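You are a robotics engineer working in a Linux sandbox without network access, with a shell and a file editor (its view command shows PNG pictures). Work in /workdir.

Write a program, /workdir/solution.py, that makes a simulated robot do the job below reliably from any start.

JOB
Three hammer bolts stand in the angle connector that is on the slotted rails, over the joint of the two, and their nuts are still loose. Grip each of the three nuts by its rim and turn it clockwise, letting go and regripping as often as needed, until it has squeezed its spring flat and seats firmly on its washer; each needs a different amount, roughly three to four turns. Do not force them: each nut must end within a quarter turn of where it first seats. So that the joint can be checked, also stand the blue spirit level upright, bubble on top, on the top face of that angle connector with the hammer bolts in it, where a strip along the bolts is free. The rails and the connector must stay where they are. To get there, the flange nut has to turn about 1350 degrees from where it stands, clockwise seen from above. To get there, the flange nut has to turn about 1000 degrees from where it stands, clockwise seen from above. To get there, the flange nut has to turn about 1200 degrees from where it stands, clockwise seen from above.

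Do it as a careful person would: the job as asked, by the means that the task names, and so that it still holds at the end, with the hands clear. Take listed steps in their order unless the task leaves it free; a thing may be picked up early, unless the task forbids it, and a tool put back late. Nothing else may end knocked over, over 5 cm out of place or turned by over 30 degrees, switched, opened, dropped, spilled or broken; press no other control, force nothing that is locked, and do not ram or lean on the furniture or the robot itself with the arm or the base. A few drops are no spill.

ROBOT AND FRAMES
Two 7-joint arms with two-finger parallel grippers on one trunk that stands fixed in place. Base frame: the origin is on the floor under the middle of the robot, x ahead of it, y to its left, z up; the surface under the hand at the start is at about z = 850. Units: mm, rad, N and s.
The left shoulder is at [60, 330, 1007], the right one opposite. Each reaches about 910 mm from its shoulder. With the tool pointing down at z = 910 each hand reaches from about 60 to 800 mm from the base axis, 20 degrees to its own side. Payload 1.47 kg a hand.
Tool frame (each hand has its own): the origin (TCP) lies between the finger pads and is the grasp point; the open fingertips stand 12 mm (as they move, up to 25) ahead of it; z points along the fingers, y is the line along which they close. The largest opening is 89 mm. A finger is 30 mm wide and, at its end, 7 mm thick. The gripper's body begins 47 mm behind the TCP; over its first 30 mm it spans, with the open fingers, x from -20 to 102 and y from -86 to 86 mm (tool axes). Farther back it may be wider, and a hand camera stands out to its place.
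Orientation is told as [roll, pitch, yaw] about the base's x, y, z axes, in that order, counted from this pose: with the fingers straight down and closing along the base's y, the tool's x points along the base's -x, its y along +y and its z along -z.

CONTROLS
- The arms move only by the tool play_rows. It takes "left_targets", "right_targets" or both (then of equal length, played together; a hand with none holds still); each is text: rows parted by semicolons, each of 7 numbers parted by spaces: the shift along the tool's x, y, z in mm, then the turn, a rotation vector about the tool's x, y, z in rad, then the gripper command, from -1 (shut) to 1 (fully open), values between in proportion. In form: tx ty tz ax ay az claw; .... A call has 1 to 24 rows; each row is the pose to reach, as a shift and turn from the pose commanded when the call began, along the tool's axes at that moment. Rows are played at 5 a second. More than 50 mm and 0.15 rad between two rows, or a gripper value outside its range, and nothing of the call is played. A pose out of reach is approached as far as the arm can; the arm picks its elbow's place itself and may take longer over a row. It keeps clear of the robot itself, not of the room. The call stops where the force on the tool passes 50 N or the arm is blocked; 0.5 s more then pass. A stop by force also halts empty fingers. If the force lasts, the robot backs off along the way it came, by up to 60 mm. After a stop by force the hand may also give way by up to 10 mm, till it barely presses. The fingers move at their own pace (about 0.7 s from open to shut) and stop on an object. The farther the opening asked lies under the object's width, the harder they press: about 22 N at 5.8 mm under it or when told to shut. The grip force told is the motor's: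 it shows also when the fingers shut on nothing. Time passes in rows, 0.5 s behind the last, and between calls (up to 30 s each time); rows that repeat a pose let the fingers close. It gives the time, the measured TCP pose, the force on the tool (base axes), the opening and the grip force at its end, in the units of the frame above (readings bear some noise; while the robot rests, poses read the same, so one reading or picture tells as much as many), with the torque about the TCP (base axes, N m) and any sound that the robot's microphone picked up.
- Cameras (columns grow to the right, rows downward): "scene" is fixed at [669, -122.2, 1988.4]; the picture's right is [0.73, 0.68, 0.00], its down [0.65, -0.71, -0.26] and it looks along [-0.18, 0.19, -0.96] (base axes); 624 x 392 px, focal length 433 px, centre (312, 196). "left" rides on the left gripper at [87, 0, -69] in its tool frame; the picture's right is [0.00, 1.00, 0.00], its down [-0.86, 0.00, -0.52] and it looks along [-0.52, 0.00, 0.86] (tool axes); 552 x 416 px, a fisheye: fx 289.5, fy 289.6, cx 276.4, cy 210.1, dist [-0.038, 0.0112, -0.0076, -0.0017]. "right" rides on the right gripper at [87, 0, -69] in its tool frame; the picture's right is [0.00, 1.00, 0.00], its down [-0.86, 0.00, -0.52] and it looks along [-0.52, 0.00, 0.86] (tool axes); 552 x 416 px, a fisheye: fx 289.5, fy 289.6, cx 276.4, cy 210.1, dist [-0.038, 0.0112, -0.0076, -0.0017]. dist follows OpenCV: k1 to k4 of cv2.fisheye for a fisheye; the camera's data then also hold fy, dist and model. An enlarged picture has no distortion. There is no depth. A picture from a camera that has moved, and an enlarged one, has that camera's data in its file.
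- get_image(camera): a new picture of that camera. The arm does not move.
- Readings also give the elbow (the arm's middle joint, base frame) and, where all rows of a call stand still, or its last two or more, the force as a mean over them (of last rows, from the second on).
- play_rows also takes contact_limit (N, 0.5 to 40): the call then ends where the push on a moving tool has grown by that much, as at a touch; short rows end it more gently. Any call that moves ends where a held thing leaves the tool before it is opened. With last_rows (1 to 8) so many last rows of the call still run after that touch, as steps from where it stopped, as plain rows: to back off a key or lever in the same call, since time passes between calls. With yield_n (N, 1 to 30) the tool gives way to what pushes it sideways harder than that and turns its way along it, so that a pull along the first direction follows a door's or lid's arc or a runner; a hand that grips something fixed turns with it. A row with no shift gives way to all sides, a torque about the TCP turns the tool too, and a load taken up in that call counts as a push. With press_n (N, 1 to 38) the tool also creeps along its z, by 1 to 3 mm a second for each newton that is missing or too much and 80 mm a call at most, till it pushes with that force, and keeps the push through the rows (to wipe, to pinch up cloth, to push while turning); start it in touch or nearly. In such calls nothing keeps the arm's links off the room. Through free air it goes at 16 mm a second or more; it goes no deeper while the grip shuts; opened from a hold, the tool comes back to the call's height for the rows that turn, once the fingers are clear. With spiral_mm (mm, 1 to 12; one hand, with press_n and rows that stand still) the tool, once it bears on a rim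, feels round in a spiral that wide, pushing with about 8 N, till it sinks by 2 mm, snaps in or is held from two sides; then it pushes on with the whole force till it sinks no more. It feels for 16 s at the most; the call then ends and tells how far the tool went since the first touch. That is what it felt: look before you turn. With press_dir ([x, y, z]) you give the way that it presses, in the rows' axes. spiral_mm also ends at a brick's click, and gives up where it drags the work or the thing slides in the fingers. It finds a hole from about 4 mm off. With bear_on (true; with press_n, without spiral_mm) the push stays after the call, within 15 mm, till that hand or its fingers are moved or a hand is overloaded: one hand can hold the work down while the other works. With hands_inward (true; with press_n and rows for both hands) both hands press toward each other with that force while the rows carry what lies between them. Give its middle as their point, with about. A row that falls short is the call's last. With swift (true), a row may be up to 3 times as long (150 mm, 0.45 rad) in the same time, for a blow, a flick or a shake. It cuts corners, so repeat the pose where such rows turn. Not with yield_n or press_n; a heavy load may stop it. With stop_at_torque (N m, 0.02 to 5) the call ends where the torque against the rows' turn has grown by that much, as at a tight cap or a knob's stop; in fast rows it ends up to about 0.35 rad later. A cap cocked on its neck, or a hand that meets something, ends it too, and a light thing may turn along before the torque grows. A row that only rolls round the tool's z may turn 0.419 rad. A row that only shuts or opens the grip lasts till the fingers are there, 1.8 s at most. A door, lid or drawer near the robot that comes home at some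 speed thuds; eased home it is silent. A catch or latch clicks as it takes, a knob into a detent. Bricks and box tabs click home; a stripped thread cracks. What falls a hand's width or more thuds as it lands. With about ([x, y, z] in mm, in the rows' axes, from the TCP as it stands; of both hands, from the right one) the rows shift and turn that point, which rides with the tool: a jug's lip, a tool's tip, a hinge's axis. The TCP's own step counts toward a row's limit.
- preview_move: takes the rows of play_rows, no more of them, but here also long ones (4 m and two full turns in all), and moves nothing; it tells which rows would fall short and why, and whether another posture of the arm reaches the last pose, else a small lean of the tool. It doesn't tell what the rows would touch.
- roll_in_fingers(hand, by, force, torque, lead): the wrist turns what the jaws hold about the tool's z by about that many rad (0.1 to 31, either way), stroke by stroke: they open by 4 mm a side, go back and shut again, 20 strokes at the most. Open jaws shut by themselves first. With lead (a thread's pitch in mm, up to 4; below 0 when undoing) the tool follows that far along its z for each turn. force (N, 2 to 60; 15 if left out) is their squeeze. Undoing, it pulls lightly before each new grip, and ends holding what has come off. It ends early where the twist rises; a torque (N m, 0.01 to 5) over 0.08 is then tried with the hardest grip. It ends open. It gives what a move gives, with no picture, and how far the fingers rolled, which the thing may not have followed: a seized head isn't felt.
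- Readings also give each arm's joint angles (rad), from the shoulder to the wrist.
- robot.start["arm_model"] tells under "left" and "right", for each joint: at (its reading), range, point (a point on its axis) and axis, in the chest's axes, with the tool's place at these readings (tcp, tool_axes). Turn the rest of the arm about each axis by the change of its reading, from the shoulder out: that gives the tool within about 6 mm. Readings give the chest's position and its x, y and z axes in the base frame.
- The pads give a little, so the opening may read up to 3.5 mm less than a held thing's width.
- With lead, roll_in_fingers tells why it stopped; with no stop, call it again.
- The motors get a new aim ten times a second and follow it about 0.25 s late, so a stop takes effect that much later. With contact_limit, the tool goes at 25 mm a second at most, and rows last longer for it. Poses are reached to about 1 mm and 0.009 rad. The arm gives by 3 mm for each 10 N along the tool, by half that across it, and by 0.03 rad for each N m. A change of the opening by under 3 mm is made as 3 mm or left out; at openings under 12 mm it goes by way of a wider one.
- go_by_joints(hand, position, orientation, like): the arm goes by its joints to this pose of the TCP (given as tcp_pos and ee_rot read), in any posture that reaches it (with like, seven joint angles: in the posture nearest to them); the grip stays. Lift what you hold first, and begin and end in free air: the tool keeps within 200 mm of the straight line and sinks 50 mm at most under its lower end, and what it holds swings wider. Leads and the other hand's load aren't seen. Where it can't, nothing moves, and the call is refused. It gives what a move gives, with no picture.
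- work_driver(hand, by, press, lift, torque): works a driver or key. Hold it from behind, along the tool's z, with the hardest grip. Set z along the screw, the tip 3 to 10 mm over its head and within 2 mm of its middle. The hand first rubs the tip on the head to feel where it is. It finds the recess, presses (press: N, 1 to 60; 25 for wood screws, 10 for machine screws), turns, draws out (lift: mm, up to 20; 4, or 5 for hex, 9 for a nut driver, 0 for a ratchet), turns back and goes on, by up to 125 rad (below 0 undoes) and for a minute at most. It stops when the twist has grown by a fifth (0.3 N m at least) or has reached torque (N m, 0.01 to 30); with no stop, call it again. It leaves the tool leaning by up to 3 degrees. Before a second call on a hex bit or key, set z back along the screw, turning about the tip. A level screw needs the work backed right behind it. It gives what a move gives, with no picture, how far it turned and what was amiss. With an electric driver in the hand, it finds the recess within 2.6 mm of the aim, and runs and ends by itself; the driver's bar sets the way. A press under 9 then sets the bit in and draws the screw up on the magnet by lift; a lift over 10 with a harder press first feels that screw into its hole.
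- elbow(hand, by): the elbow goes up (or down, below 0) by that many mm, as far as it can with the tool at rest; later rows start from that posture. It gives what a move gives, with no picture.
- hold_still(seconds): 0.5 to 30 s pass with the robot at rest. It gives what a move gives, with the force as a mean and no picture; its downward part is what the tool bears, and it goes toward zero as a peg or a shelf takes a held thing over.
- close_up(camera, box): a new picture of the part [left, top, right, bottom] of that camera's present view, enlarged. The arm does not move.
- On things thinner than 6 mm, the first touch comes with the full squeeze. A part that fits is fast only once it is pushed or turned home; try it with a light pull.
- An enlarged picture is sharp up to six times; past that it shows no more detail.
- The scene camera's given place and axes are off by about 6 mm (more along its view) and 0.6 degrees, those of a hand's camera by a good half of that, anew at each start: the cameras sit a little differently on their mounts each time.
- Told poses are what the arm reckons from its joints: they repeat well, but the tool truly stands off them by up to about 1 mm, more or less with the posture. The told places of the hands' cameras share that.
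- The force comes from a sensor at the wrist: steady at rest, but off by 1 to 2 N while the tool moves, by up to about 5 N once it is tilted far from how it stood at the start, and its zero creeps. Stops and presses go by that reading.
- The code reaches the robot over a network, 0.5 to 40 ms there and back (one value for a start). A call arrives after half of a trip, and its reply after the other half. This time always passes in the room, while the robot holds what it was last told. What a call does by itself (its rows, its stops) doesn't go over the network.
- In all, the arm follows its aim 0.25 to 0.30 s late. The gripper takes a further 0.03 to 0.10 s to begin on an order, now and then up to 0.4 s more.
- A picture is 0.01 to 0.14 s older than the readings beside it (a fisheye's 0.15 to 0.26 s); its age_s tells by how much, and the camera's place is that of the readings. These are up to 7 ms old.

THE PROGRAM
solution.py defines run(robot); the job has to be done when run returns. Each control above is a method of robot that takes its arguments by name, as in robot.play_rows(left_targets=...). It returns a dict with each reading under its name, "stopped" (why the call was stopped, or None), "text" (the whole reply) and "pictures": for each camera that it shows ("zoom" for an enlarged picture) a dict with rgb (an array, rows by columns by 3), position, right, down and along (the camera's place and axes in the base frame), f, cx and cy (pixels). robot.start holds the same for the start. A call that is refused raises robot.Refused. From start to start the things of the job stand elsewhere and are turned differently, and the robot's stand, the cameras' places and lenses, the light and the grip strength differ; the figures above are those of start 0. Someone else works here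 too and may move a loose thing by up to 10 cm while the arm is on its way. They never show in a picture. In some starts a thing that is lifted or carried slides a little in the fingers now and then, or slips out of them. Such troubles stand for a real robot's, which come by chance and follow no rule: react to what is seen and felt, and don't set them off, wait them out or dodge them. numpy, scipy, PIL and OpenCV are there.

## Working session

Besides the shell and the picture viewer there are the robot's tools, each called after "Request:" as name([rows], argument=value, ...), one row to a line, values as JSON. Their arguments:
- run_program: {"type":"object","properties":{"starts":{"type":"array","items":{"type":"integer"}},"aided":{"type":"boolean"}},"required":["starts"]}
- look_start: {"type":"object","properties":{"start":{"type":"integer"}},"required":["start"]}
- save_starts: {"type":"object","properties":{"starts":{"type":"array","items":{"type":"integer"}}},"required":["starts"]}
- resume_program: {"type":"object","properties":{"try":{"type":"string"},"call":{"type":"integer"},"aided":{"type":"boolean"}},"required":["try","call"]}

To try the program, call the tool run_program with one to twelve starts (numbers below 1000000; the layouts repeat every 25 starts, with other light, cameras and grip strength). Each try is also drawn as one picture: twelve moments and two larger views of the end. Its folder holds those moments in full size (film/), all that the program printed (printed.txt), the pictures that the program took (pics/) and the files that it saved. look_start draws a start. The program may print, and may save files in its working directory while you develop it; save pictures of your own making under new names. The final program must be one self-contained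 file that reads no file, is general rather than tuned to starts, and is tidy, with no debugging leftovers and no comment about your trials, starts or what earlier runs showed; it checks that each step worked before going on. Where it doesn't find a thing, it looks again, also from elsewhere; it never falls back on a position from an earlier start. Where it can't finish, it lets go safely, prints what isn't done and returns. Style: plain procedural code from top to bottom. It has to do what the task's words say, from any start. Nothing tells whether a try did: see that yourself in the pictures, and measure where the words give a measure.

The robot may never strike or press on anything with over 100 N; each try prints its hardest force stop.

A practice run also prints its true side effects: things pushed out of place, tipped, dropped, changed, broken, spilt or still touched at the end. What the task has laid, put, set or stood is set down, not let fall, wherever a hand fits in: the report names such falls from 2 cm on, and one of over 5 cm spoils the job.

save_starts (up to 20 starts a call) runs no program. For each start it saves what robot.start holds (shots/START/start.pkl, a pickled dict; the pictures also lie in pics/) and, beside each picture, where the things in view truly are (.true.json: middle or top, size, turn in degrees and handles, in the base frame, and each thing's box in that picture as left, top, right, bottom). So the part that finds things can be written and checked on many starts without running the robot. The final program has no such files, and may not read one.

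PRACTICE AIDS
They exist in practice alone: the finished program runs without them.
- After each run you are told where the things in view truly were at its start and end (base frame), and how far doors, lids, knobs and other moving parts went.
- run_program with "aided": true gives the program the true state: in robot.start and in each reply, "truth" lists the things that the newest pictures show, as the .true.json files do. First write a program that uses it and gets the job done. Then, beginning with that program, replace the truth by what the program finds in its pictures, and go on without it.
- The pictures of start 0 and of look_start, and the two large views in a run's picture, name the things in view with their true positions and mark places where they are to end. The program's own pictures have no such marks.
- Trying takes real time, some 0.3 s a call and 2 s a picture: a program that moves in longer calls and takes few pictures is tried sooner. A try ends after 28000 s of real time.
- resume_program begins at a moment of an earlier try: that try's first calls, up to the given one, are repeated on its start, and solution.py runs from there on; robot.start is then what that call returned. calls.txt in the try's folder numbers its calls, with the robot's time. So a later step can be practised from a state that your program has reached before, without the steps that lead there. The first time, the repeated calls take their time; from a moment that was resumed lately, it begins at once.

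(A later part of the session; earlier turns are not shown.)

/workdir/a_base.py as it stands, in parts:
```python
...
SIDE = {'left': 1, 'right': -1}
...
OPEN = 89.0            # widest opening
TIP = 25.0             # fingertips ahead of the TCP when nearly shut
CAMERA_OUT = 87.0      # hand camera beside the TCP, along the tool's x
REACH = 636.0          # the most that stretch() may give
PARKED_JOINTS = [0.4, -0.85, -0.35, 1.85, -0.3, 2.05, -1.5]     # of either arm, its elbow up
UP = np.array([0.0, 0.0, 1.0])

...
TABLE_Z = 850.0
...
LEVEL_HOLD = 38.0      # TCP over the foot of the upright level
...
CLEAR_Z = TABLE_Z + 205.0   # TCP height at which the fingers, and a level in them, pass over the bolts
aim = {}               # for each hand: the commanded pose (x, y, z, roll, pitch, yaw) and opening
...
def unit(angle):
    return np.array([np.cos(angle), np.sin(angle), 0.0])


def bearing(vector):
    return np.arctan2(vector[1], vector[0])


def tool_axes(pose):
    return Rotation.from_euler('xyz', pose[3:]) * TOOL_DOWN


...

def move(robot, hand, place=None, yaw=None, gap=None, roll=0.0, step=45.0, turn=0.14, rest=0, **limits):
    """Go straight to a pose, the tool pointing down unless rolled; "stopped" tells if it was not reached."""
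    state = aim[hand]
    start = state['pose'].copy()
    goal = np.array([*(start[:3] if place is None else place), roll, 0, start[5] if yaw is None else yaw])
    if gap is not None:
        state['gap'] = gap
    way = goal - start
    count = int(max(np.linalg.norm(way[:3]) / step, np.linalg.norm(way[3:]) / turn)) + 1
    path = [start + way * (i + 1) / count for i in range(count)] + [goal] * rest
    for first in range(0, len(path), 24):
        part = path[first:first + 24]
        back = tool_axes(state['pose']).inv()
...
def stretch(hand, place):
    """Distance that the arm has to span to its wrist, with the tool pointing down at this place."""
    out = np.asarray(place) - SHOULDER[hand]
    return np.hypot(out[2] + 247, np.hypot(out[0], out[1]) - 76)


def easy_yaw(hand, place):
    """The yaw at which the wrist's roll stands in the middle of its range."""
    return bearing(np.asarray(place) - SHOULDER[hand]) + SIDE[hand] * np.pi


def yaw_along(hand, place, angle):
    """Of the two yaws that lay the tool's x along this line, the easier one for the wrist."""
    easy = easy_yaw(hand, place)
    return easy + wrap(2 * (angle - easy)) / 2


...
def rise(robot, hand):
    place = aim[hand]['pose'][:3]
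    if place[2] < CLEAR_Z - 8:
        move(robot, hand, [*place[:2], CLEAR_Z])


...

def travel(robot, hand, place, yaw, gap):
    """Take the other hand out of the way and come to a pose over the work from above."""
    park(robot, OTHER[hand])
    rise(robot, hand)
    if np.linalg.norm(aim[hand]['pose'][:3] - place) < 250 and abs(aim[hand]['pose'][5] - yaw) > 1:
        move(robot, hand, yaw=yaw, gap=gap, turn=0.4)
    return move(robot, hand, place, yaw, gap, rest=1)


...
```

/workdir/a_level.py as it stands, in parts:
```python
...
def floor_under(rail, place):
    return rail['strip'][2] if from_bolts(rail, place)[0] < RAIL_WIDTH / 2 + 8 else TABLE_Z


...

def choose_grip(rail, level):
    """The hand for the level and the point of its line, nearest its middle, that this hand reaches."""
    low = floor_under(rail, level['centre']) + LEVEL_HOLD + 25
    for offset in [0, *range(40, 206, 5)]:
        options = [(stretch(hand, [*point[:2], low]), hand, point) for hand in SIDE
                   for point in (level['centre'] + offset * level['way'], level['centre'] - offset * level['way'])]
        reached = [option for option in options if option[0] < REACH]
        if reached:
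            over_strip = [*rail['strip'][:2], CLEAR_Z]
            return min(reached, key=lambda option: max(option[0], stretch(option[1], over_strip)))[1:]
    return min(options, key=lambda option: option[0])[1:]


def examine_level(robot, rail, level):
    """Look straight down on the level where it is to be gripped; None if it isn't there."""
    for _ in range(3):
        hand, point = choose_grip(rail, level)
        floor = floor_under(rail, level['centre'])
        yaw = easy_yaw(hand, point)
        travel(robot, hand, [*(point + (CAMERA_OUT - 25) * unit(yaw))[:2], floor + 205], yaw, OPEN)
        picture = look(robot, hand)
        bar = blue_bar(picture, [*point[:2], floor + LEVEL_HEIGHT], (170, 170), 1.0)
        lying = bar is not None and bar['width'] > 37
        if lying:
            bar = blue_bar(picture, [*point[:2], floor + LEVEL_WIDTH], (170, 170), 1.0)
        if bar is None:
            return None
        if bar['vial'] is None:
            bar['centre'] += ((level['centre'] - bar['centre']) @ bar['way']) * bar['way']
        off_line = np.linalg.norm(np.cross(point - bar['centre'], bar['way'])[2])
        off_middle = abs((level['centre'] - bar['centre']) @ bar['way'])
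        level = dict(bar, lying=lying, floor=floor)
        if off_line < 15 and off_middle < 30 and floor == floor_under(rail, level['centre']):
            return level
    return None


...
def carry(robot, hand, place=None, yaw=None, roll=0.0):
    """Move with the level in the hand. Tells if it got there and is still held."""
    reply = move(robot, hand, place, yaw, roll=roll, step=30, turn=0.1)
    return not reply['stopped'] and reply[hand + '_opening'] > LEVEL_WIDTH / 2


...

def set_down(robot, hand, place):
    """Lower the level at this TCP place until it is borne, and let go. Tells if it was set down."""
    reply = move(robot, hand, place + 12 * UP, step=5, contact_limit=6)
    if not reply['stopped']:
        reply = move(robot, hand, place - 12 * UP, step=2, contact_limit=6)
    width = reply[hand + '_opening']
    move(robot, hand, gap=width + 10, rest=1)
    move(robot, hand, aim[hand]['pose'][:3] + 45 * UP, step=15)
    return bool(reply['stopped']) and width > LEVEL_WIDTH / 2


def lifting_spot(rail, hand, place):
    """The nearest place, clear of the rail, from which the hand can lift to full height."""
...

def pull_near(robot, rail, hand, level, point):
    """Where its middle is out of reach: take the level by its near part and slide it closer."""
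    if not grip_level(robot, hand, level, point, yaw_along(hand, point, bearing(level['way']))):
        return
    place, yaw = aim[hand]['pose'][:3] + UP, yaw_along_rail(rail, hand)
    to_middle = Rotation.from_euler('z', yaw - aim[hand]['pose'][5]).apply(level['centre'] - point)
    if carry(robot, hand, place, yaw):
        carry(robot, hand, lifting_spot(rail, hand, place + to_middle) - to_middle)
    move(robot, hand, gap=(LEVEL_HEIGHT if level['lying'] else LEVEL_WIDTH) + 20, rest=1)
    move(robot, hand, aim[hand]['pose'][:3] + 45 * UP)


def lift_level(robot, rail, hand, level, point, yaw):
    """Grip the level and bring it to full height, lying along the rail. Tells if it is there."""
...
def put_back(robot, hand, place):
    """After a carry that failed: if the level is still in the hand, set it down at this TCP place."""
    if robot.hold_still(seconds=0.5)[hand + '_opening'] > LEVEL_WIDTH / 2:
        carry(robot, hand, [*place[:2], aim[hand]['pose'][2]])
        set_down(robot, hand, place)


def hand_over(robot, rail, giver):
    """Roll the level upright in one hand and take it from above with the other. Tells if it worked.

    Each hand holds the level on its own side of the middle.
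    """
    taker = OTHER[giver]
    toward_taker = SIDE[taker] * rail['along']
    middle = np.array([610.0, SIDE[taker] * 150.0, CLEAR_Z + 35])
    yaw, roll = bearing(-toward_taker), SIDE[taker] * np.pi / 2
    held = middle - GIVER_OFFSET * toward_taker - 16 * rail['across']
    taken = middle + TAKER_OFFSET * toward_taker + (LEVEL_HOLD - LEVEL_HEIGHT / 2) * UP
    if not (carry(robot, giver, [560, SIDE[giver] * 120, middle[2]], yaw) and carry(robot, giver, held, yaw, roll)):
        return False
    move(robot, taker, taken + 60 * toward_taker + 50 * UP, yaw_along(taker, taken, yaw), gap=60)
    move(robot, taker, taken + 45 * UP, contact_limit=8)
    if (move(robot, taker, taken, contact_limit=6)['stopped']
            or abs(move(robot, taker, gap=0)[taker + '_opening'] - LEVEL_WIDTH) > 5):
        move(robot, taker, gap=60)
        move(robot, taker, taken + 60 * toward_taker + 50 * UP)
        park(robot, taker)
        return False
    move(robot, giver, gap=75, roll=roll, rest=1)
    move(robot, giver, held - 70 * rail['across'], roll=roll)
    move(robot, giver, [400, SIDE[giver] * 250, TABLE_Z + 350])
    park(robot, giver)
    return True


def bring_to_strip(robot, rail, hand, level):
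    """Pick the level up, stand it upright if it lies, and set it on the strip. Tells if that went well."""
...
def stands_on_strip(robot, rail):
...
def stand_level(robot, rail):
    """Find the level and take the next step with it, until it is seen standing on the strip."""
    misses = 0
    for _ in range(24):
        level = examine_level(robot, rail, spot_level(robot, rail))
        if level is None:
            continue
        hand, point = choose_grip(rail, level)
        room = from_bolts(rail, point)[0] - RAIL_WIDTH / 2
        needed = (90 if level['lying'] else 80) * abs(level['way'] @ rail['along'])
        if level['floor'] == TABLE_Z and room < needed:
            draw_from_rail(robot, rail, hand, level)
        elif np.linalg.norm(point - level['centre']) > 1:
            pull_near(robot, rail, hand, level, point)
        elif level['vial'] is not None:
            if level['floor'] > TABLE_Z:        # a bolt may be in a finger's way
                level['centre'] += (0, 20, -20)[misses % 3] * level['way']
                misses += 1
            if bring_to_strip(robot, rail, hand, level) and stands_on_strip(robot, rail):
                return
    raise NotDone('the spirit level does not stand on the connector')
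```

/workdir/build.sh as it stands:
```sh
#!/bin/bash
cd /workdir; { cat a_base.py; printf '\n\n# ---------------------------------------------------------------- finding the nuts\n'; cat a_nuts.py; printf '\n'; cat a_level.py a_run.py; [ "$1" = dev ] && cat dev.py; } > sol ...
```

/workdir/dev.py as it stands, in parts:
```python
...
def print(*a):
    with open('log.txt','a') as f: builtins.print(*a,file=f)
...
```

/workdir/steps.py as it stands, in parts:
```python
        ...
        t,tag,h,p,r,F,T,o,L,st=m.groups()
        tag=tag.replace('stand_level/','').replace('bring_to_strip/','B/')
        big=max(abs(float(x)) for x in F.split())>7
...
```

```bash
cd /workdir && mkdir -p keep028 && cp a_base.py a_nuts.py a_level.py a_run.py keep028/ && python - <<'EOF'
import re
b=open('a_base.py').read()
b=b.replace('''REACH = 636.0          # the most that stretch() may give
''','''REACH = 636.0          # the most that stretch() may give
LEAN = 0.58            # slant of the tool, to reach farther or to tip the level
''')
b=b.replace('''def move(robot, hand, place=None, yaw=None, gap=None, roll=0.0, step=45.0, turn=0.14, rest=0, **limits):
    """Go straight to a pose, the tool pointing down unless rolled; "stopped" tells if it was not reached."""''',
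'''def move(robot, hand, place=None, yaw=None, gap=None, roll=0.0, pitch=0.0, step=45.0, turn=0.14, rest=0, **limits):
    """Go straight to a pose, the tool pointing down unless tilted; "stopped" tells if it was not reached."""''')
b=b.replace("roll, 0, start[5] if yaw is None else yaw])","roll, pitch, start[5] if yaw is None else yaw])")
b=b.replace('''    place = aim[hand]['pose'][:3]
    if place[2] < CLEAR_Z - 8:
        move(robot, hand, [*place[:2], CLEAR_Z])
''','''    for _ in range(2):
        place = aim[hand]['pose'][:3]
        if place[2] < CLEAR_Z - 8:
            move(robot, hand, [*place[:2], CLEAR_Z])
''')
b=b.replace("def travel(robot, hand, place, yaw, gap):","def travel(robot, hand, place, yaw, gap, pitch=0.0):")
b=b.replace("    return move(robot, hand, place, yaw, gap, rest=1)","    return move(robot, hand, place, yaw, gap, pitch=pitch, rest=1)")
open('a_base.py','w').write(b)

l=open('a_level.py').read()
l=l.replace('''def choose_grip(rail, level):
    """The hand for the level and the point of its line, nearest its middle, that this hand reaches."""
    low = floor_under(rail, level['centre']) + LEVEL_HOLD + 25
''','''def choose_grip(rail, level):
    """The hand for the level, the point of its line nearest its middle to take it by, and if that is in reach."""
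    low = floor_under(rail, level['centre']) + LEVEL_HOLD + 25
    nearest = []
''')
l=l.replace('''            return min(reached, key=lambda option: max(option[0], stretch(option[1], over_strip)))[1:]
    return min(options, key=lambda option: option[0])[1:]
''','''            return *min(reached, key=lambda option: max(option[0], stretch(option[1], over_strip)))[1:], True
        nearest = [min(nearest + options, key=lambda option: option[0])]
    return *nearest[0][1:], False
''')
l=l.replace('''        hand, point = choose_grip(rail, level)
        floor = floor_under(rail, level['centre'])
        yaw = easy_yaw(hand, point)
        travel(robot, hand, [*(point + (CAMERA_OUT - 25) * unit(yaw))[:2], floor + 205], yaw, OPEN)
''','''        hand, point, in_reach = choose_grip(rail, level)
        floor = floor_under(rail, level['centre'])
        yaw = easy_yaw(hand, point)
        place = [*(point + (CAMERA_OUT - 25) * unit(yaw))[:2], floor + 205]
        travel(robot, hand, place, yaw, OPEN, 0.0 if in_reach else LEAN)
''')
l=l.replace('''def set_down(robot, hand, place):
    """Lower the level at this TCP place until it is borne, and let go. Tells if it was set down."""
    reply = move(robot, hand, place + 12 * UP, step=5, contact_limit=6)
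    if not reply['stopped']:
        reply = move(robot, hand, place - 12 * UP, step=2, contact_limit=6)
    width = reply[hand + '_opening']
    move(robot, hand, gap=width + 10, rest=1)
    move(robot, hand, aim[hand]['pose'][:3] + 45 * UP, step=15)
''','''def set_down(robot, hand, place, roll=0.0):
    """Lower the level at this TCP place until it is borne, and let go. Tells if it was set down."""
    reply = move(robot, hand, place + 12 * UP, roll=roll, step=5, contact_limit=6)
    if not reply['stopped']:
        reply = move(robot, hand, place - 12 * UP, roll=roll, step=2, contact_limit=6)
    width = reply[hand + '_opening']
    move(robot, hand, gap=width + 10, roll=roll, rest=1)
    pose = aim[hand]['pose']
    move(robot, hand, pose[:3] - tool_axes(pose).apply(45 * UP), roll=roll, step=15)
''')
l=l.replace('''def pull_near(robot''','''def draw_into_reach(robot, hand, level, point):
    """Where no part of it can be gripped: reach out aslant and draw the level in under the fingertips."""
    yaw = easy_yaw(hand, point)
    axes = tool_axes([*point, 0.0, LEAN, yaw])
    place = point - axes.apply([CORNER, 0, TIP])
    travel(robot, hand, [*place[:2], CLEAR_Z], yaw, 0, LEAN)
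    move(robot, hand, place + 12 * UP, pitch=LEAN, contact_limit=6)
    if move(robot, hand, place - 12 * UP, pitch=LEAN, step=2, contact_limit=4)['stopped']:
        move(robot, hand, aim[hand]['pose'][:3] + 130 * unit(yaw), pitch=LEAN, step=6, rest=1,
             press_n=8, press_dir=axes.inv().apply(-UP).tolist())
    move(robot, hand, aim[hand]['pose'][:3] + 60 * UP, pitch=LEAN)


def pull_near(robot'''.replace('[CORNER, 0, TIP]','[-8, 0, TIP]'))
l=l.replace('''def hand_over(robot''','''def lay_on_side(robot, rail, hand, level):
    """Where it stands upside down: set it down on open table, tilted so that it settles on its side."""
    point = level['centre']
    if not lift_level(robot, rail, hand, level, point, yaw_along(hand, point, bearing(level['way']))):
        return
    place = np.array([rail['bolts'][0] + 250, SIDE[hand] * 150, TABLE_Z + LEVEL_HOLD])
    roll = np.copysign(LEAN, -np.sin(aim[hand]['pose'][5]))
    if carry(robot, hand, [*place[:2], CLEAR_Z], roll=roll):
        set_down(robot, hand, place, roll)
    else:
        put_back(robot, hand, lifting_spot(rail, hand, place))


def hand_over(robot''')
l=l.replace("for _ in range(24):\n        level = examine_level","for _ in range(50):\n        level = examine_level")
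l=l.replace('''        hand, point = choose_grip(rail, level)
        room =''','''        hand, point, in_reach = choose_grip(rail, level)
        room =''')
l=l.replace('''        if level['floor'] == TABLE_Z and room < needed:
''','''        if not in_reach:
            draw_into_reach(robot, hand, level, point)
        elif level['floor'] == TABLE_Z and room < needed:
''')
l=l.replace('''            if bring_to_strip(robot, rail, hand, level) and stands_on_strip(robot, rail):
                return
''','''            if bring_to_strip(robot, rail, hand, level) and stands_on_strip(robot, rail):
                return
        elif not level['lying']:
            lay_on_side(robot, rail, hand, level)
''')
open('a_level.py','w').write(l)
EOF
diff keep028/a_level.py a_level.py | head -120; python --version; cat a_base.py a_nuts.py a_level.py a_run2.py dev.py > solution.py; python -c "import solution"; grep -n "" runs/030_start527/calls.txt | tail -75 | head -40
```

```text
64c64
<     """The hand for the level and the point of its line, nearest its middle, that this hand reaches."""
---
>     """The hand for the level, the point of its line nearest its middle to take it by, and if that is in reach."""
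65a66
>     nearest = []
72,73c73,75
<             return min(reached, key=lambda option: max(option[0], stretch(option[1], over_strip)))[1:]
<     return min(options, key=lambda option: option[0])[1:]
---
>             return *min(reached, key=lambda option: max(option[0], stretch(option[1], over_strip)))[1:], True
>         nearest = [min(nearest + options, key=lambda option: option[0])]
>     return *nearest[0][1:], False
79c81
<         hand, point = choose_grip(rail, level)
---
>         hand, point, in_reach = choose_grip(rail, level)
82c84,85
<         travel(robot, hand, [*(point + (CAMERA_OUT - 25) * unit(yaw))[:2], floor + 205], yaw, OPEN)
---
>         place = [*(point + (CAMERA_OUT - 25) * unit(yaw))[:2], floor + 205]
>         travel(robot, hand, place, yaw, OPEN, 0.0 if in_reach else LEAN)
130c133
< def set_down(robot, hand, place):
---
> def set_down(robot, hand, place, roll=0.0):
132c135
<     reply = move(robot, hand, place + 12 * UP, step=5, contact_limit=6)
---
>     reply = move(robot, hand, place + 12 * UP, roll=roll, step=5, contact_limit=6)
134c137
<         reply = move(robot, hand, place - 12 * UP, step=2, contact_limit=6)
---
>         reply = move(robot, hand, place - 12 * UP, roll=roll, step=2, contact_limit=6)
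136,137c139,141
<     move(robot, hand, gap=width + 10, rest=1)
<     move(robot, hand, aim[hand]['pose'][:3] + 45 * UP, step=15)
---
>     move(robot, hand, gap=width + 10, roll=roll, rest=1)
>     pose = aim[hand]['pose']
>     move(robot, hand, pose[:3] - tool_axes(pose).apply(45 * UP), roll=roll, step=15)
169a174,186
> def draw_into_reach(robot, hand, level, point):
>     """Where no part of it can be gripped: reach out aslant and draw the level in under the fingertips."""
>     yaw = easy_yaw(hand, point)
>     axes = tool_axes([*point, 0.0, LEAN, yaw])
>     place = point - axes.apply([-8, 0, TIP])
>     travel(robot, hand, [*place[:2], CLEAR_Z], yaw, 0, LEAN)
>     move(robot, hand, place + 12 * UP, pitch=LEAN, contact_limit=6)
>     if move(robot, hand, place - 12 * UP, pitch=LEAN, step=2, contact_limit=4)['stopped']:
>         move(robot, hand, aim[hand]['pose'][:3] + 130 * unit(yaw), pitch=LEAN, step=6, rest=1,
>              press_n=8, press_dir=axes.inv().apply(-UP).tolist())
>     move(robot, hand, aim[hand]['pose'][:3] + 60 * UP, pitch=LEAN)
> 
> 
202a220,232
> def lay_on_side(robot, rail, hand, level):
>     """Where it stands upside down: set it down on open table, tilted so that it settles on its side."""
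>     point = level['centre']
>     if not lift_level(robot, rail, hand, level, point, yaw_along(hand, point, bearing(level['way']))):
>         return
>     place = np.array([rail['bolts'][0] + 250, SIDE[hand] * 150, TABLE_Z + LEVEL_HOLD])
>     roll = np.copysign(LEAN, -np.sin(aim[hand]['pose'][5]))
>     if carry(robot, hand, [*place[:2], CLEAR_Z], roll=roll):
>         set_down(robot, hand, place, roll)
>     else:
>         put_back(robot, hand, lifting_spot(rail, hand, place))
> 
> 
267c297
<     for _ in range(24):
---
>     for _ in range(50):
271c301
<         hand, point = choose_grip(rail, level)
---
>         hand, point, in_reach = choose_grip(rail, level)
274c304,306
<         if level['floor'] == TABLE_Z and room < needed:
---
>         if not in_reach:
>             draw_into_reach(robot, hand, level, point)
>         elif level['floor'] == TABLE_Z and room < needed:
283a316,317
>         elif not level['lying']:
>             lay_on_side(robot, rail, hand, level)
Python 3.13.15
285:285 448.1 s play_rows
286:286 448.8 s play_rows
287:287 450.6 s play_rows
288:288 451.5 s play_rows
289:289 455.0 s play_rows
290:290 456.1 s hold_still
291:291 461.0 s play_rows
292:292 461.0 s get_image
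293:293 464.3 s play_rows
294:294 464.3 s get_image
295:295 467.1 s play_rows
296:296 467.1 s get_image
297:297 470.4 s play_rows
298:298 470.4 s get_image
299:299 473.2 s play_rows
300:300 473.2 s get_image
301:301 476.5 s play_rows
302:302 476.5 s get_image
303:303 479.4 s play_rows
304:304 479.4 s get_image
305:305 482.6 s play_rows
306:306 482.6 s get_image
307:307 485.4 s play_rows
308:308 485.5 s get_image
309:309 488.7 s play_rows
310:310 488.7 s get_image
311:311 491.5 s play_rows
312:312 491.5 s get_image
313:313 494.6 s play_rows
314:314 494.7 s get_image
315:315 497.5 s play_rows
316:316 497.5 s get_image
317:317 500.7 s play_rows
318:318 500.8 s get_image
319:319 504.4 s play_rows
320:320 504.4 s get_image
321:321 508.3 s play_rows
322:322 508.3 s get_image
323:323 511.1 s play_rows
324:324 511.1 s get_image
```

Request:
resume_program(try="030_start527", call=291, aided=true)

```text
start 527: the program ran to its end; ended at 510 s after 18 calls; force stops 0; side effects: spirit level tipped; spirit level on the floor; spirit level was dropped, not set down; picture: runs/031_start527/film.png
truly, at the start (base frame, mm): flange nut middle [403.0, -102.0, 975.0], turned to 700.0 degrees (shut 0.0, open 2051.0); flange nut middle [401.0, -2.0, 974.0], turned to 1050.0 degrees (shut 0.0, open 2051.0); flange nut middle [400.0, 98.0, 975.0], turned to 850.0 degrees (shut 0.0, open 2051.0); spirit level middle [810.0, 142.0, 876.0], turned -13.0 degrees; angle connector middle [384.0, 73.0, 916.0], turned 90.0 degrees; sprung washer middle [403.0, -102.0, 961.0], slid to 8.0 (shut 0.0, open 18.0); hammer bolt middle [403.0, -102.0, 965.0], turned 91.0 degrees; sprung washer middle [401.0, -2.0, 961.0], slid to 8.0 (shut 0.0, open 18.0); hammer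 bolt middle [401.0, -2.0, 965.0], turned 91.0 degrees; sprung washer middle [400.0, 98.0, 961.0], slid to 8.0 (shut 0.0, open 18.0); hammer bolt middle [400.0, 98.0, 965.0], turned 90.0 degrees; slotted rail middle [405.0, -242.0, 900.0], turned 91.0 degrees
truly, at the end (base frame, mm): flange nut middle [402.0, -102.0, 969.0], turned to 2053.7 degrees (shut 0.0, open 2051.0); flange nut middle [402.0, -2.0, 969.0], turned to 2054.1 degrees (shut 0.0, open 2051.0); flange nut middle [401.0, 98.0, 969.0], turned to 2055.4 degrees (shut 0.0, open 2051.0); angle connector middle [385.0, 73.0, 916.0], turned 90.0 degrees; slotted rail middle [400.0, 341.0, 900.0], turned 90.0 degrees; direction switch middle [516.0, -573.0, 1013.0], slid to 5.0 (shut -5.0, open 5.0); impact wrench middle [527.0, -579.0, 993.0], turned -95.0 degrees; slotted rail middle [405.0, -242.0, 900.0], turned 91.0 degrees; pack release key middle [472.0, -574.0, 921.0], slid to -0.0 (shut 0.0, open 4.0); sprung washer middle [402.0, -102.0, 961.0], slid to 7.9 (shut 0.0, open 18.0); sprung washer middle [401.0, 98.0, 961.0], slid to 7.9 (shut 0.0, open 18.0); hammer bolt middle [402.0, -102.0, 965.0], turned 91.0 degrees; hammer bolt middle [401.0, 98.0, 965.0], turned 86.0 degrees
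truly, parts that move: flange nut turns from 0 (shut) to 2051 (open) degrees: 700 at the start, 700 to 700 on the way, 700 at the end; flange nut turns from 0 (shut) to 2051 (open) degrees: 1050 at the start, 1050 to 1050 on the way, 1050 at the end; flange nut turns from 0 (shut) to 2051 (open) degrees: 850 at the start, 850 to 850 on the way, 850 at the end; sprung washer slides from 0 (shut) to 18 (open) mm: 8 at the start, 7.9 to 8 on the way, 7.9 at the end; direction switch slides from -5 (shut) to 5 (open) mm: 5 at the start, 5 to 5 on the way, 5 at the end; pack release key slides from 0 (shut) to 4 (open) mm: -0 at the start, -0 to -0 on the way, -0 at the end; flange nut turns from 0 (shut) to 3703 (open) degrees: -0 at the start, -0 to -0 on the way, -0 at the end; flange nut turns from 0 (shut) to 3703 (open) degrees: -0 at the start, -0 to -0 on the way, -0 at the end
```

Request:
resume_program(try="028_start529", call=193, aided=true)

```text
start 529: the program ran to its end; ended at 458 s after 68 calls; force stops 0; side effects: none; picture: runs/032_start529/film.png
truly, at the start (base frame, mm): flange nut middle [503.0, -202.0, 975.0], turned to 700.0 degrees (shut 0.0, open 2051.0); flange nut middle [501.0, -102.0, 974.0], turned to 1050.0 degrees (shut 0.0, open 2051.0); flange nut middle [500.0, -2.0, 975.0], turned to 850.0 degrees (shut 0.0, open 2051.0); spirit level middle [833.0, 91.0, 876.0], turned 117.0 degrees; angle connector middle [484.0, -27.0, 916.0], turned 90.0 degrees; sprung washer middle [500.0, -2.0, 961.0], slid to 8.0 (shut 0.0, open 18.0); hammer bolt middle [500.0, -2.0, 965.0], turned 90.0 degrees; sprung washer middle [501.0, -102.0, 961.0], slid to 8.0 (shut 0.0, open 18.0); hammer bolt middle [501.0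, -102.0, 965.0], turned 91.0 degrees; slotted rail middle [500.0, 241.0, 900.0], turned 90.0 degrees; sprung washer middle [503.0, -202.0, 961.0], slid to 8.0 (shut 0.0, open 18.0); hammer bolt middle [503.0, -202.0, 965.0], turned 91.0 degrees; slotted rail middle [505.0, -342.0, 900.0], turned 91.0 degrees
truly, at the end (base frame, mm): flange nut middle [503.0, -202.0, 969.0], turned to 2054.5 degrees (shut 0.0, open 2051.0); flange nut middle [501.0, -102.0, 969.0], turned to 2054.7 degrees (shut 0.0, open 2051.0); flange nut middle [500.0, -2.0, 969.0], turned to 2054.8 degrees (shut 0.0, open 2051.0); spirit level middle [463.0, -28.0, 984.0], turned -89.0 degrees; angle connector middle [484.0, -27.0, 916.0], turned 90.0 degrees; slotted rail middle [505.0, -342.0, 900.0], turned 91.0 degrees; sprung washer middle [503.0, -202.0, 961.0], slid to 7.9 (shut 0.0, open 18.0); hammer bolt middle [503.0, -202.0, 965.0], turned 90.0 degrees; slotted rail middle [500.0, 241.0, 900.0], turned 90.0 degrees
truly, parts that move: flange nut turns from 0 (shut) to 2051 (open) degrees: 700 at the start, 700 to 700 on the way, 700 at the end; flange nut turns from 0 (shut) to 2051 (open) degrees: 1050 at the start, 1050 to 1050 on the way, 1050 at the end; flange nut turns from 0 (shut) to 2051 (open) degrees: 850 at the start, 850 to 850 on the way, 850 at the end; sprung washer slides from 0 (shut) to 18 (open) mm: 8 at the start, -0 to 8 on the way, 7.9 at the end; direction switch slides from -5 (shut) to 5 (open) mm: 5 at the start, 5 to 5 on the way, 5 at the end; flange nut turns from 0 (shut) to 3703 (open) degrees: -0 at the start, -0 to -0 on the way, -0 at the end; pack release key slides from 0 (shut) to 4 (open) mm: -0 at the start, -0 to -0 on the way, -0 at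 the end; flange nut turns from 0 (shut) to 2051 (open) degrees: 879.8 at the start, 879.8 to 879.9 on the way, 879.9 at the end
```

```bash
cd /workdir && for r in 031_start527 032_start529; do echo == $r; cat runs/$r/log.txt | sed -E 's/ J [-0-9. ]+\[/ [/; s/stand_level\///; s/\[[0-9, ]+\] \[/[/; s/examine_level\/examine_level/ex/' | cut -c1-200 | head -42; done
```

```text
== 031_start527
  . 474.1 spot_level/park l p 249.3 419.7 1218.7 r 0.00 0.00 1.57 F -0.2 0.1 0.0 T 0.00 -0.03 0.01 o 88.9 [] [(372, 372, 11, -32, 90)] 
  . spot_level/park go_by_joints ('left', [0.424, -0.817, -0.339, 1.866, -0.272, 2.047, -1.51], [250.1, 419.8, 1219.9], None) [(372, 372, 11, -32, 90)]
  . spot_level/look get_image {'camera': 'scene'} [(372, 372, 11, -32, 90)]
  . 480.2 spot_level/travel l p 479.3 60.3 1209.7 r 0.00 0.00 0.00 F 0.4 -0.1 -0.2 T 0.03 0.06 0.00 o 0.0 [] [(372, 372, 11, -32, 90)] 
  . spot_level/look get_image {'camera': 'left'} [(372, 372, 11, -32, 90)]
  . 483.3 spot_level/travel/park l p 249.5 420.4 1219.3 r 0.00 0.01 1.57 F 0.2 0.0 0.0 T 0.01 0.01 0.01 o 0.0 [(372, 372, 11, -32, 90)] 
  . 486.4 spot_level/travel r p 480.2 -60.1 1209.7 r -0.00 -0.00 -0.00 F 0.7 0.9 -0.1 T -0.12 0.09 -0.01 o 0.0 [(372, 372, 11, -32, 90)] 
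  . spot_level/look get_image {'camera': 'right'} []
  . 489.7 spot_level/travel/park r p 249.7 -420.5 1219.6 r 0.00 0.01 -1.57 F -0.3 0.8 -0.4 T -0.13 -0.02 0.00 o 0.0 [] 
  . 493.2 spot_level/travel l p 520.5 279.7 1210.6 r 0.01 0.00 0.00 F 0.0 0.2 0.0 T -0.04 0.00 0.01 o 0.0 [] 
  . spot_level/look get_image {'camera': 'left'} []
  . 496.3 spot_level/travel/park l p 250.5 419.9 1219.2 r -0.00 -0.00 1.57 F 0.4 0.1 -0.4 T 0.00 0.03 0.02 o 0.0 [] 
  . 499.6 spot_level/travel r p 520.1 -279.6 1209.5 r -0.00 0.00 -0.00 F 0.2 0.9 0.3 T -0.12 0.02 -0.01 o 0.0 [] 
  . spot_level/look get_image {'camera': 'right'} []
  . 502.8 spot_level/travel/park r p 250.4 -419.9 1219.8 r 0.00 -0.00 -1.57 F 0.0 0.8 0.1 T -0.09 0.01 -0.02 o 0.0 [] 
  . 506.0 spot_level/travel l p 449.5 50.0 1210.0 r 0.00 -0.00 -3.14 F 0.2 0.2 -0.1 T -0.02 0.03 0.02 o 0.0 [] 
  . spot_level/look get_image {'camera': 'left'} []
NOTDONE the spirit level was not found
  . 509.9 park l p 251.4 419.7 1220.0 r -0.00 -0.00 1.57 F 0.1 0.3 0.0 T -0.04 0.01 0.02 o 0.0 [] 
== 032_start529
  . spot_level/look get_image {'camera': 'scene'} [(803, 167, 861, 97, 90)]
  . 323.5 ex/travel l p 717.4 370.8 1055.2 r -0.00 0.58 -3.08 F -0.8 0.4 0.4 T -0.05 -0.07 -0.05 o 88.8 [(803, 167, 861, 97, 90)] 
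  . ex/look get_image {'camera': 'left'} [(803, 167, 861, 97, 90)]
EXAM [802. 172. 875.] -> (array([803., 172., 872.]), np.float64(96.5), np.float64(51.2), np.True_, False)
  . 325.0 draw_into_reach/travel l p 773.1 375.1 1055.3 r 0.01 0.58 -3.08 F -0.7 0.3 0.2 T -0.03 -0.08 -0.05 o 0.0 [(803, 167, 861, 97, 90)] 
  . 331.4 draw_into_reach l p 772.9 374.7 910.5 r 0.00 0.58 -3.08 F -0.7 0.2 0.4 T -0.02 -0.06 -0.03 o 0.0 [(803, 167, 861, 97, 90)] 
  . 333.6 draw_into_reach l p 772.7 374.6 900.6 r 0.00 0.58 -3.08 F -0.5 0.1 1.1 T 0.00 -0.05 -0.03 o 0.0 [(803, 167, 861, 97, 90)] stopped in row 8 (left hand): the force on the tool changed 
  . 338.7 draw_into_reach l p 648.0 366.8 900.6 r -0.00 0.58 -3.08 F 9.3 0.3 6.7 T -0.03 0.26 -0.12 o 0.0 [(733, 174, 861, 111, 90)] 
  . 339.6 draw_into_reach l p 641.9 366.8 953.3 r -0.00 0.58 -3.08 F -0.6 0.1 0.0 T -0.01 -0.09 -0.04 o 0.0 [(733, 174, 861, 111, 90)] 
  . 341.2 spot_level/park/rise l p 642.6 367.7 1055.0 r 0.00 0.00 -3.08 F -0.1 0.1 -0.6 T -0.02 -0.04 -0.03 o 0.0 [(733, 174, 861, 111, 90)] 
  . 344.1 spot_level/park l p 249.8 418.8 1219.8 r -0.00 0.00 1.57 F 0.2 0.1 -0.7 T -0.01 0.01 -0.04 o 0.0 [(733, 174, 861, 111, 90)] 
  . spot_level/look get_image {'camera': 'scene'} [(733, 174, 861, 111, 90)]
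  . 347.5 ex/travel l p 672.2 191.7 1053.5 r 0.00 -0.00 2.92 F 0.0 -0.1 -0.9 T 0.01 -0.01 -0.04 o 88.8 [(733, 174, 861, 111, 90)] 
  . ex/look get_image {'camera': 'left'} [(733, 174, 861, 111, 90)]
EXAM [732. 178. 875.] -> (array([731., 176., 872.]), np.float64(110.6), np.float64(51.0), np.True_, True)
  . 349.4 bring_to_strip/lift_level/grip_level/travel l p 672.6 192.0 1054.2 r -0.00 0.00 -1.21 F 0.1 0.0 -0.8 T -0.01 0.02 -0.04 o 76.0 [(733, 174, 861, 111, 90)] 
  . 350.6 bring_to_strip/lift_level/grip_level/travel l p 676.2 161.6 1054.8 r 0.00 0.00 -1.21 F -0.1 -0.2 -0.5 T 0.01 -0.01 -0.03 o 76.0 [(733, 174, 861, 111, 90)] 
  . 352.1 bring_to_strip/lift_level/grip_level l p 737.2 145.8 937.7 r 0.01 -0.01 -1.21 F 0.1 0.2 0.0 T -0.03 0.00 -0.03 o 76.0 [(733, 174, 861, 111, 90)] 
  . 355.1 bring_to_strip/lift_level/grip_level l p 743.3 142.5 877.1 r 0.00 0.01 -1.21 F 0.0 0.0 -0.3 T 0.00 -0.01 -0.03 o 76.0 [(733, 174, 861, 111, 90)] 
  . 356.4 bring_to_strip/lift_level/grip_level l p 744.2 142.5 877.4 r 0.00 -0.00 -1.21 F -0.2 -0.6 -0.6 T 0.06 -0.09 -0.08 o 52.0 [(733, 173, 861, 111, 90)] 
  . 357.3 bring_to_strip/lift_level/carry l p 743.7 143.0 897.0 r -0.00 -0.01 -1.21 F -0.3 -0.4 -3.9 T -0.06 -0.10 -0.03 o 52.0 [(732, 173, 881, 111, 90)] 
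  . bring_to_strip/lift_level/hangs_well hold_still {'seconds': 0.5} [(732, 172, 881, 111, 90)]
  . 359.6 bring_to_strip/lift_level/carry l p 744.2 141.8 896.5 r -0.00 -0.00 -1.55 F -0.2 -0.1 -4.5 T -0.12 -0.04 -0.03 o 52.0 [(743, 174, 880, 92, 90)] 
  . 361.8 bring_to_strip/lift_level/carry l p 658.0 167.6 897.5 r -0.00 0.00 -1.56 F -0.1 -0.2 -4.6 T -0.09 -0.02 -0.04 o 52.0 [(657, 200, 881, 91, 89)] 
  . 364.3 bring_to_strip/lift_level/carry l p 657.8 168.5 1054.6 r -0.00 0.00 -1.56 F -0.2 -0.3 -4.7 T -0.09 -0.03 -0.04 o 52.0 [(657, 201, 1035, 91, 90)] 
  . 369.7 bring_to_strip/hand_over/carry l p 584.7 132.6 1080.5 r 0.00 0.00 2.38 F 0.1 -0.2 -4.6 T 0.13 0.09 -0.03 o 52.0 [(608, 111, 1061, -44, 90)] 
  . 372.0 bring_to_strip/hand_over/carry l p 560.1 119.8 1089.9 r -0.00 0.00 1.59 F 0.0 -0.4 -4.5 T 0.18 -0.01 -0.04 o 52.0 [(561, 88, 1070, -89, 90)] 
  . 376.5 bring_to_strip/hand_over/carry l p 593.7 -114.2 1090.6 r -1.57 0.00 1.59 F -1.8 0.4 -3.4 T 0.13 0.20 -0.11 o 52.0 [(620, -145, 1090, -84, 1)] 
  . 379.8 bring_to_strip/hand_over r p 609.9 -238.7 1152.7 r 0.00 -0.00 -1.55 F 0.4 0.4 -0.4 T -0.06 0.08 -0.01 o 60.4 [(620, -146, 1090, -84, 1)] 
  . 383.6 bring_to_strip/hand_over r p 610.6 -178.2 1145.8 r 0.00 -0.00 -1.56 F 0.0 0.2 -0.4 T -0.04 0.03 -0.01 o 60.0 [(620, -146, 1090, -84, 1)] 
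  . 385.9 bring_to_strip/hand_over r p 610.3 -177.7 1101.7 r 0.00 -0.00 -1.55 F 0.1 0.0 -0.3 T -0.01 0.02 -0.02 o 60.0 [(620, -146, 1090, -84, 1)] 
  . 387.2 bring_to_strip/hand_over r p 612.7 -180.9 1103.1 r 0.00 0.00 -1.56 F 5.8 -1.9 0.5 T 0.09 -0.25 -0.12 o 22.1 [(613, -148, 1089, -90, 0)] 
  . 389.3 bring_to_strip/hand_over l p 594.1 -115.3 1089.7 r -1.57 -0.00 1.59 F -1.9 0.3 0.7 T -0.01 0.10 -0.08 o 74.8 [(610, -145, 1086, -89, 1)] 
  . 390.4 bring_to_strip/hand_over l p 524.2 -116.4 1090.1 r -1.57 -0.00 1.59 F -1.9 0.1 1.0 T 0.01 0.13 -0.06 o 74.8 [(610, -145, 1086, -89, 1)] 
  . 393.7 bring_to_strip/hand_over l p 400.0 249.8 1200.7 r 0.00 0.00 1.59 F 0.0 -0.3 -0.6 T 0.04 0.00 -0.03 o 74.8 [(610, -144, 1086, -89, 1)] 
  . 395.5 bring_to_strip/hand_over/park l p 249.7 419.9 1219.5 r 0.00 0.00 1.57 F -0.1 -0.5 -0.6 T 0.08 -0.01 -0.03 o 74.8 [(610, -145, 1086, -89, 1)] 
  . 396.6 bring_to_strip/carry r p 546.6 -124.9 1087.8 r -0.00 -0.00 -1.55 F -0.1 0.1 -0.8 T -0.02 0.00 -0.02 o 0.0 [(581, -124, 876, -89, 0)] stopped in row 4 (right hand): the held thing left the to
  . bring_to_strip/put_back hold_still {'seconds': 0.5} [(581, -124, 876, -89, 0)]
  . 401.0 spot_level/park r p 250.6 -419.7 1219.5 r -0.00 0.00 -1.57 F 0.0 0.0 -0.4 T 0.00 0.02 -0.02 o 0.0 [(581, -124, 876, -89, 0)] 
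  . spot_level/look get_image {'camera': 'scene'} [(581, -124, 876, -89, 0)]
  . 403.9 ex/travel r p 527.6 -145.5 1054.7 r 0.00 0.00 -2.77 F 0.1 0.3 -0.2 T -0.04 0.04 -0.02 o 88.8 [(581, -124, 876, -89, 0)] 
  . ex/look get_image {'camera': 'right'} [(581, -124, 876, -89, 0)]
```

View /workdir/runs/031_start527/film.png

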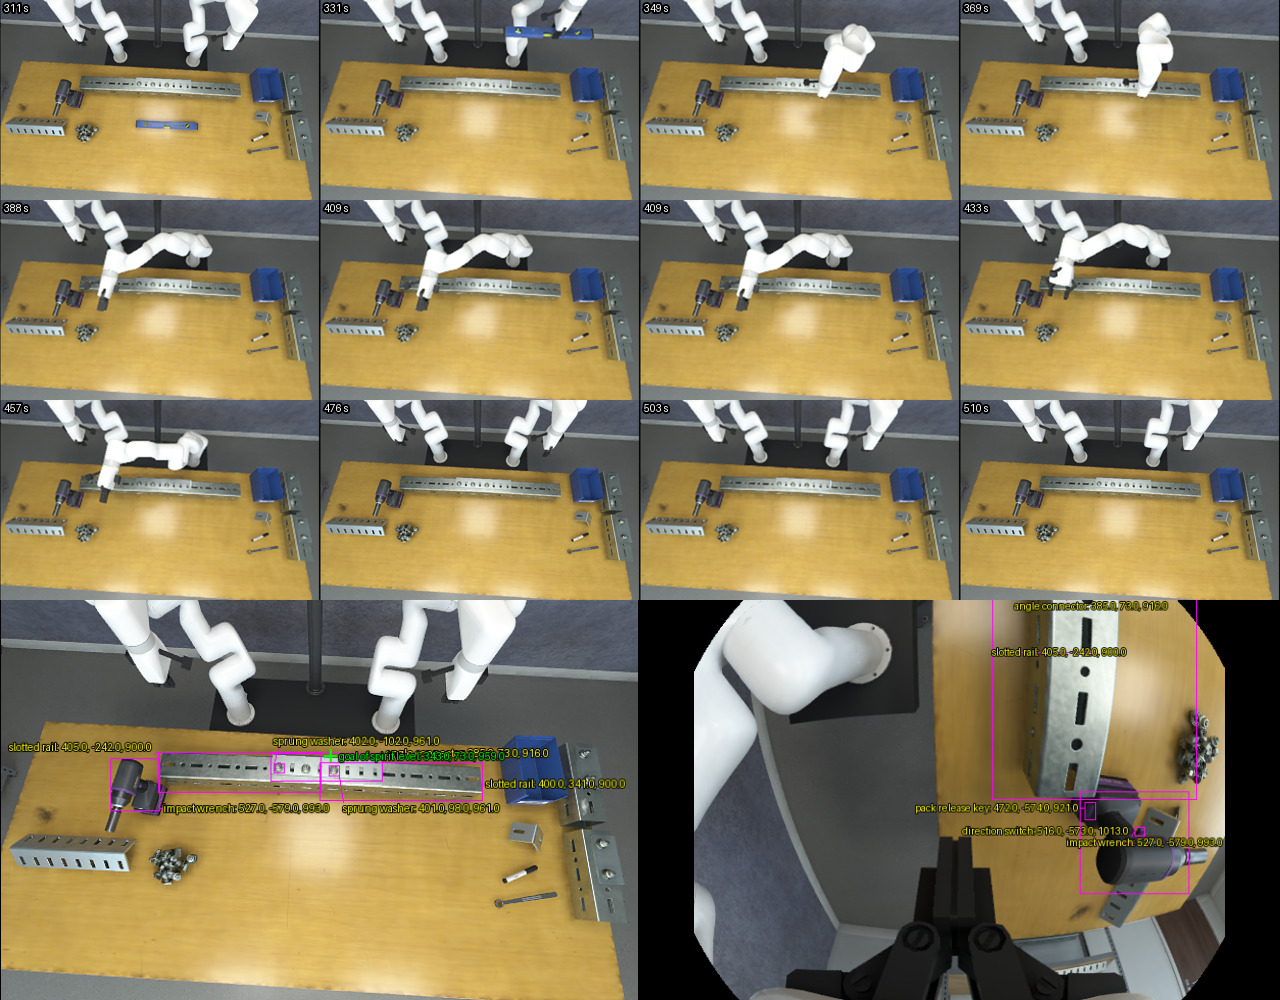

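```bash
cd /workdir && cat > a_flip.py <<'EOF'

# ---- dev: get the level upside down once
_ex2=examine_level; flip={'stage':0}
def examine_level(robot,rail,level):
    out=_ex2(robot,rail,level)
    rng=flip.setdefault('rng',np.random.default_rng(int(abs(robot.start['pictures']['scene']['position'][0])*1000)))
    if out is None or out['vial'] is None or np.linalg.norm(choose_grip(rail,out)[1]-out['centre'])>1: return out
    if flip['stage']==0:
        flip['stage']=1; print('FAKE no vial'); return dict(out,vial=None)
    if flip['stage']==1 and out['lying']:
        flip['stage']=2; print('FAKE mirrored')
        goal=np.array([rng.uniform(rail['bolts'][0]+110,max(660,rail['bolts'][0]+130)),rng.uniform(-150,150),850.]) if rng.random()<0.75 else rail['strip']
        print('GOAL',goal)
        bring_to_strip(robot,dict(rail,strip=goal),choose_grip(rail,out)[0],dict(out,vial=2*out['centre']-out['vial']))
        return None
    return out
EOF
cat a_base.py a_nuts.py a_level.py a_run2.py a_flip.py dev.py > solution.py; python -c "import solution"
```

```text
(no output)
```

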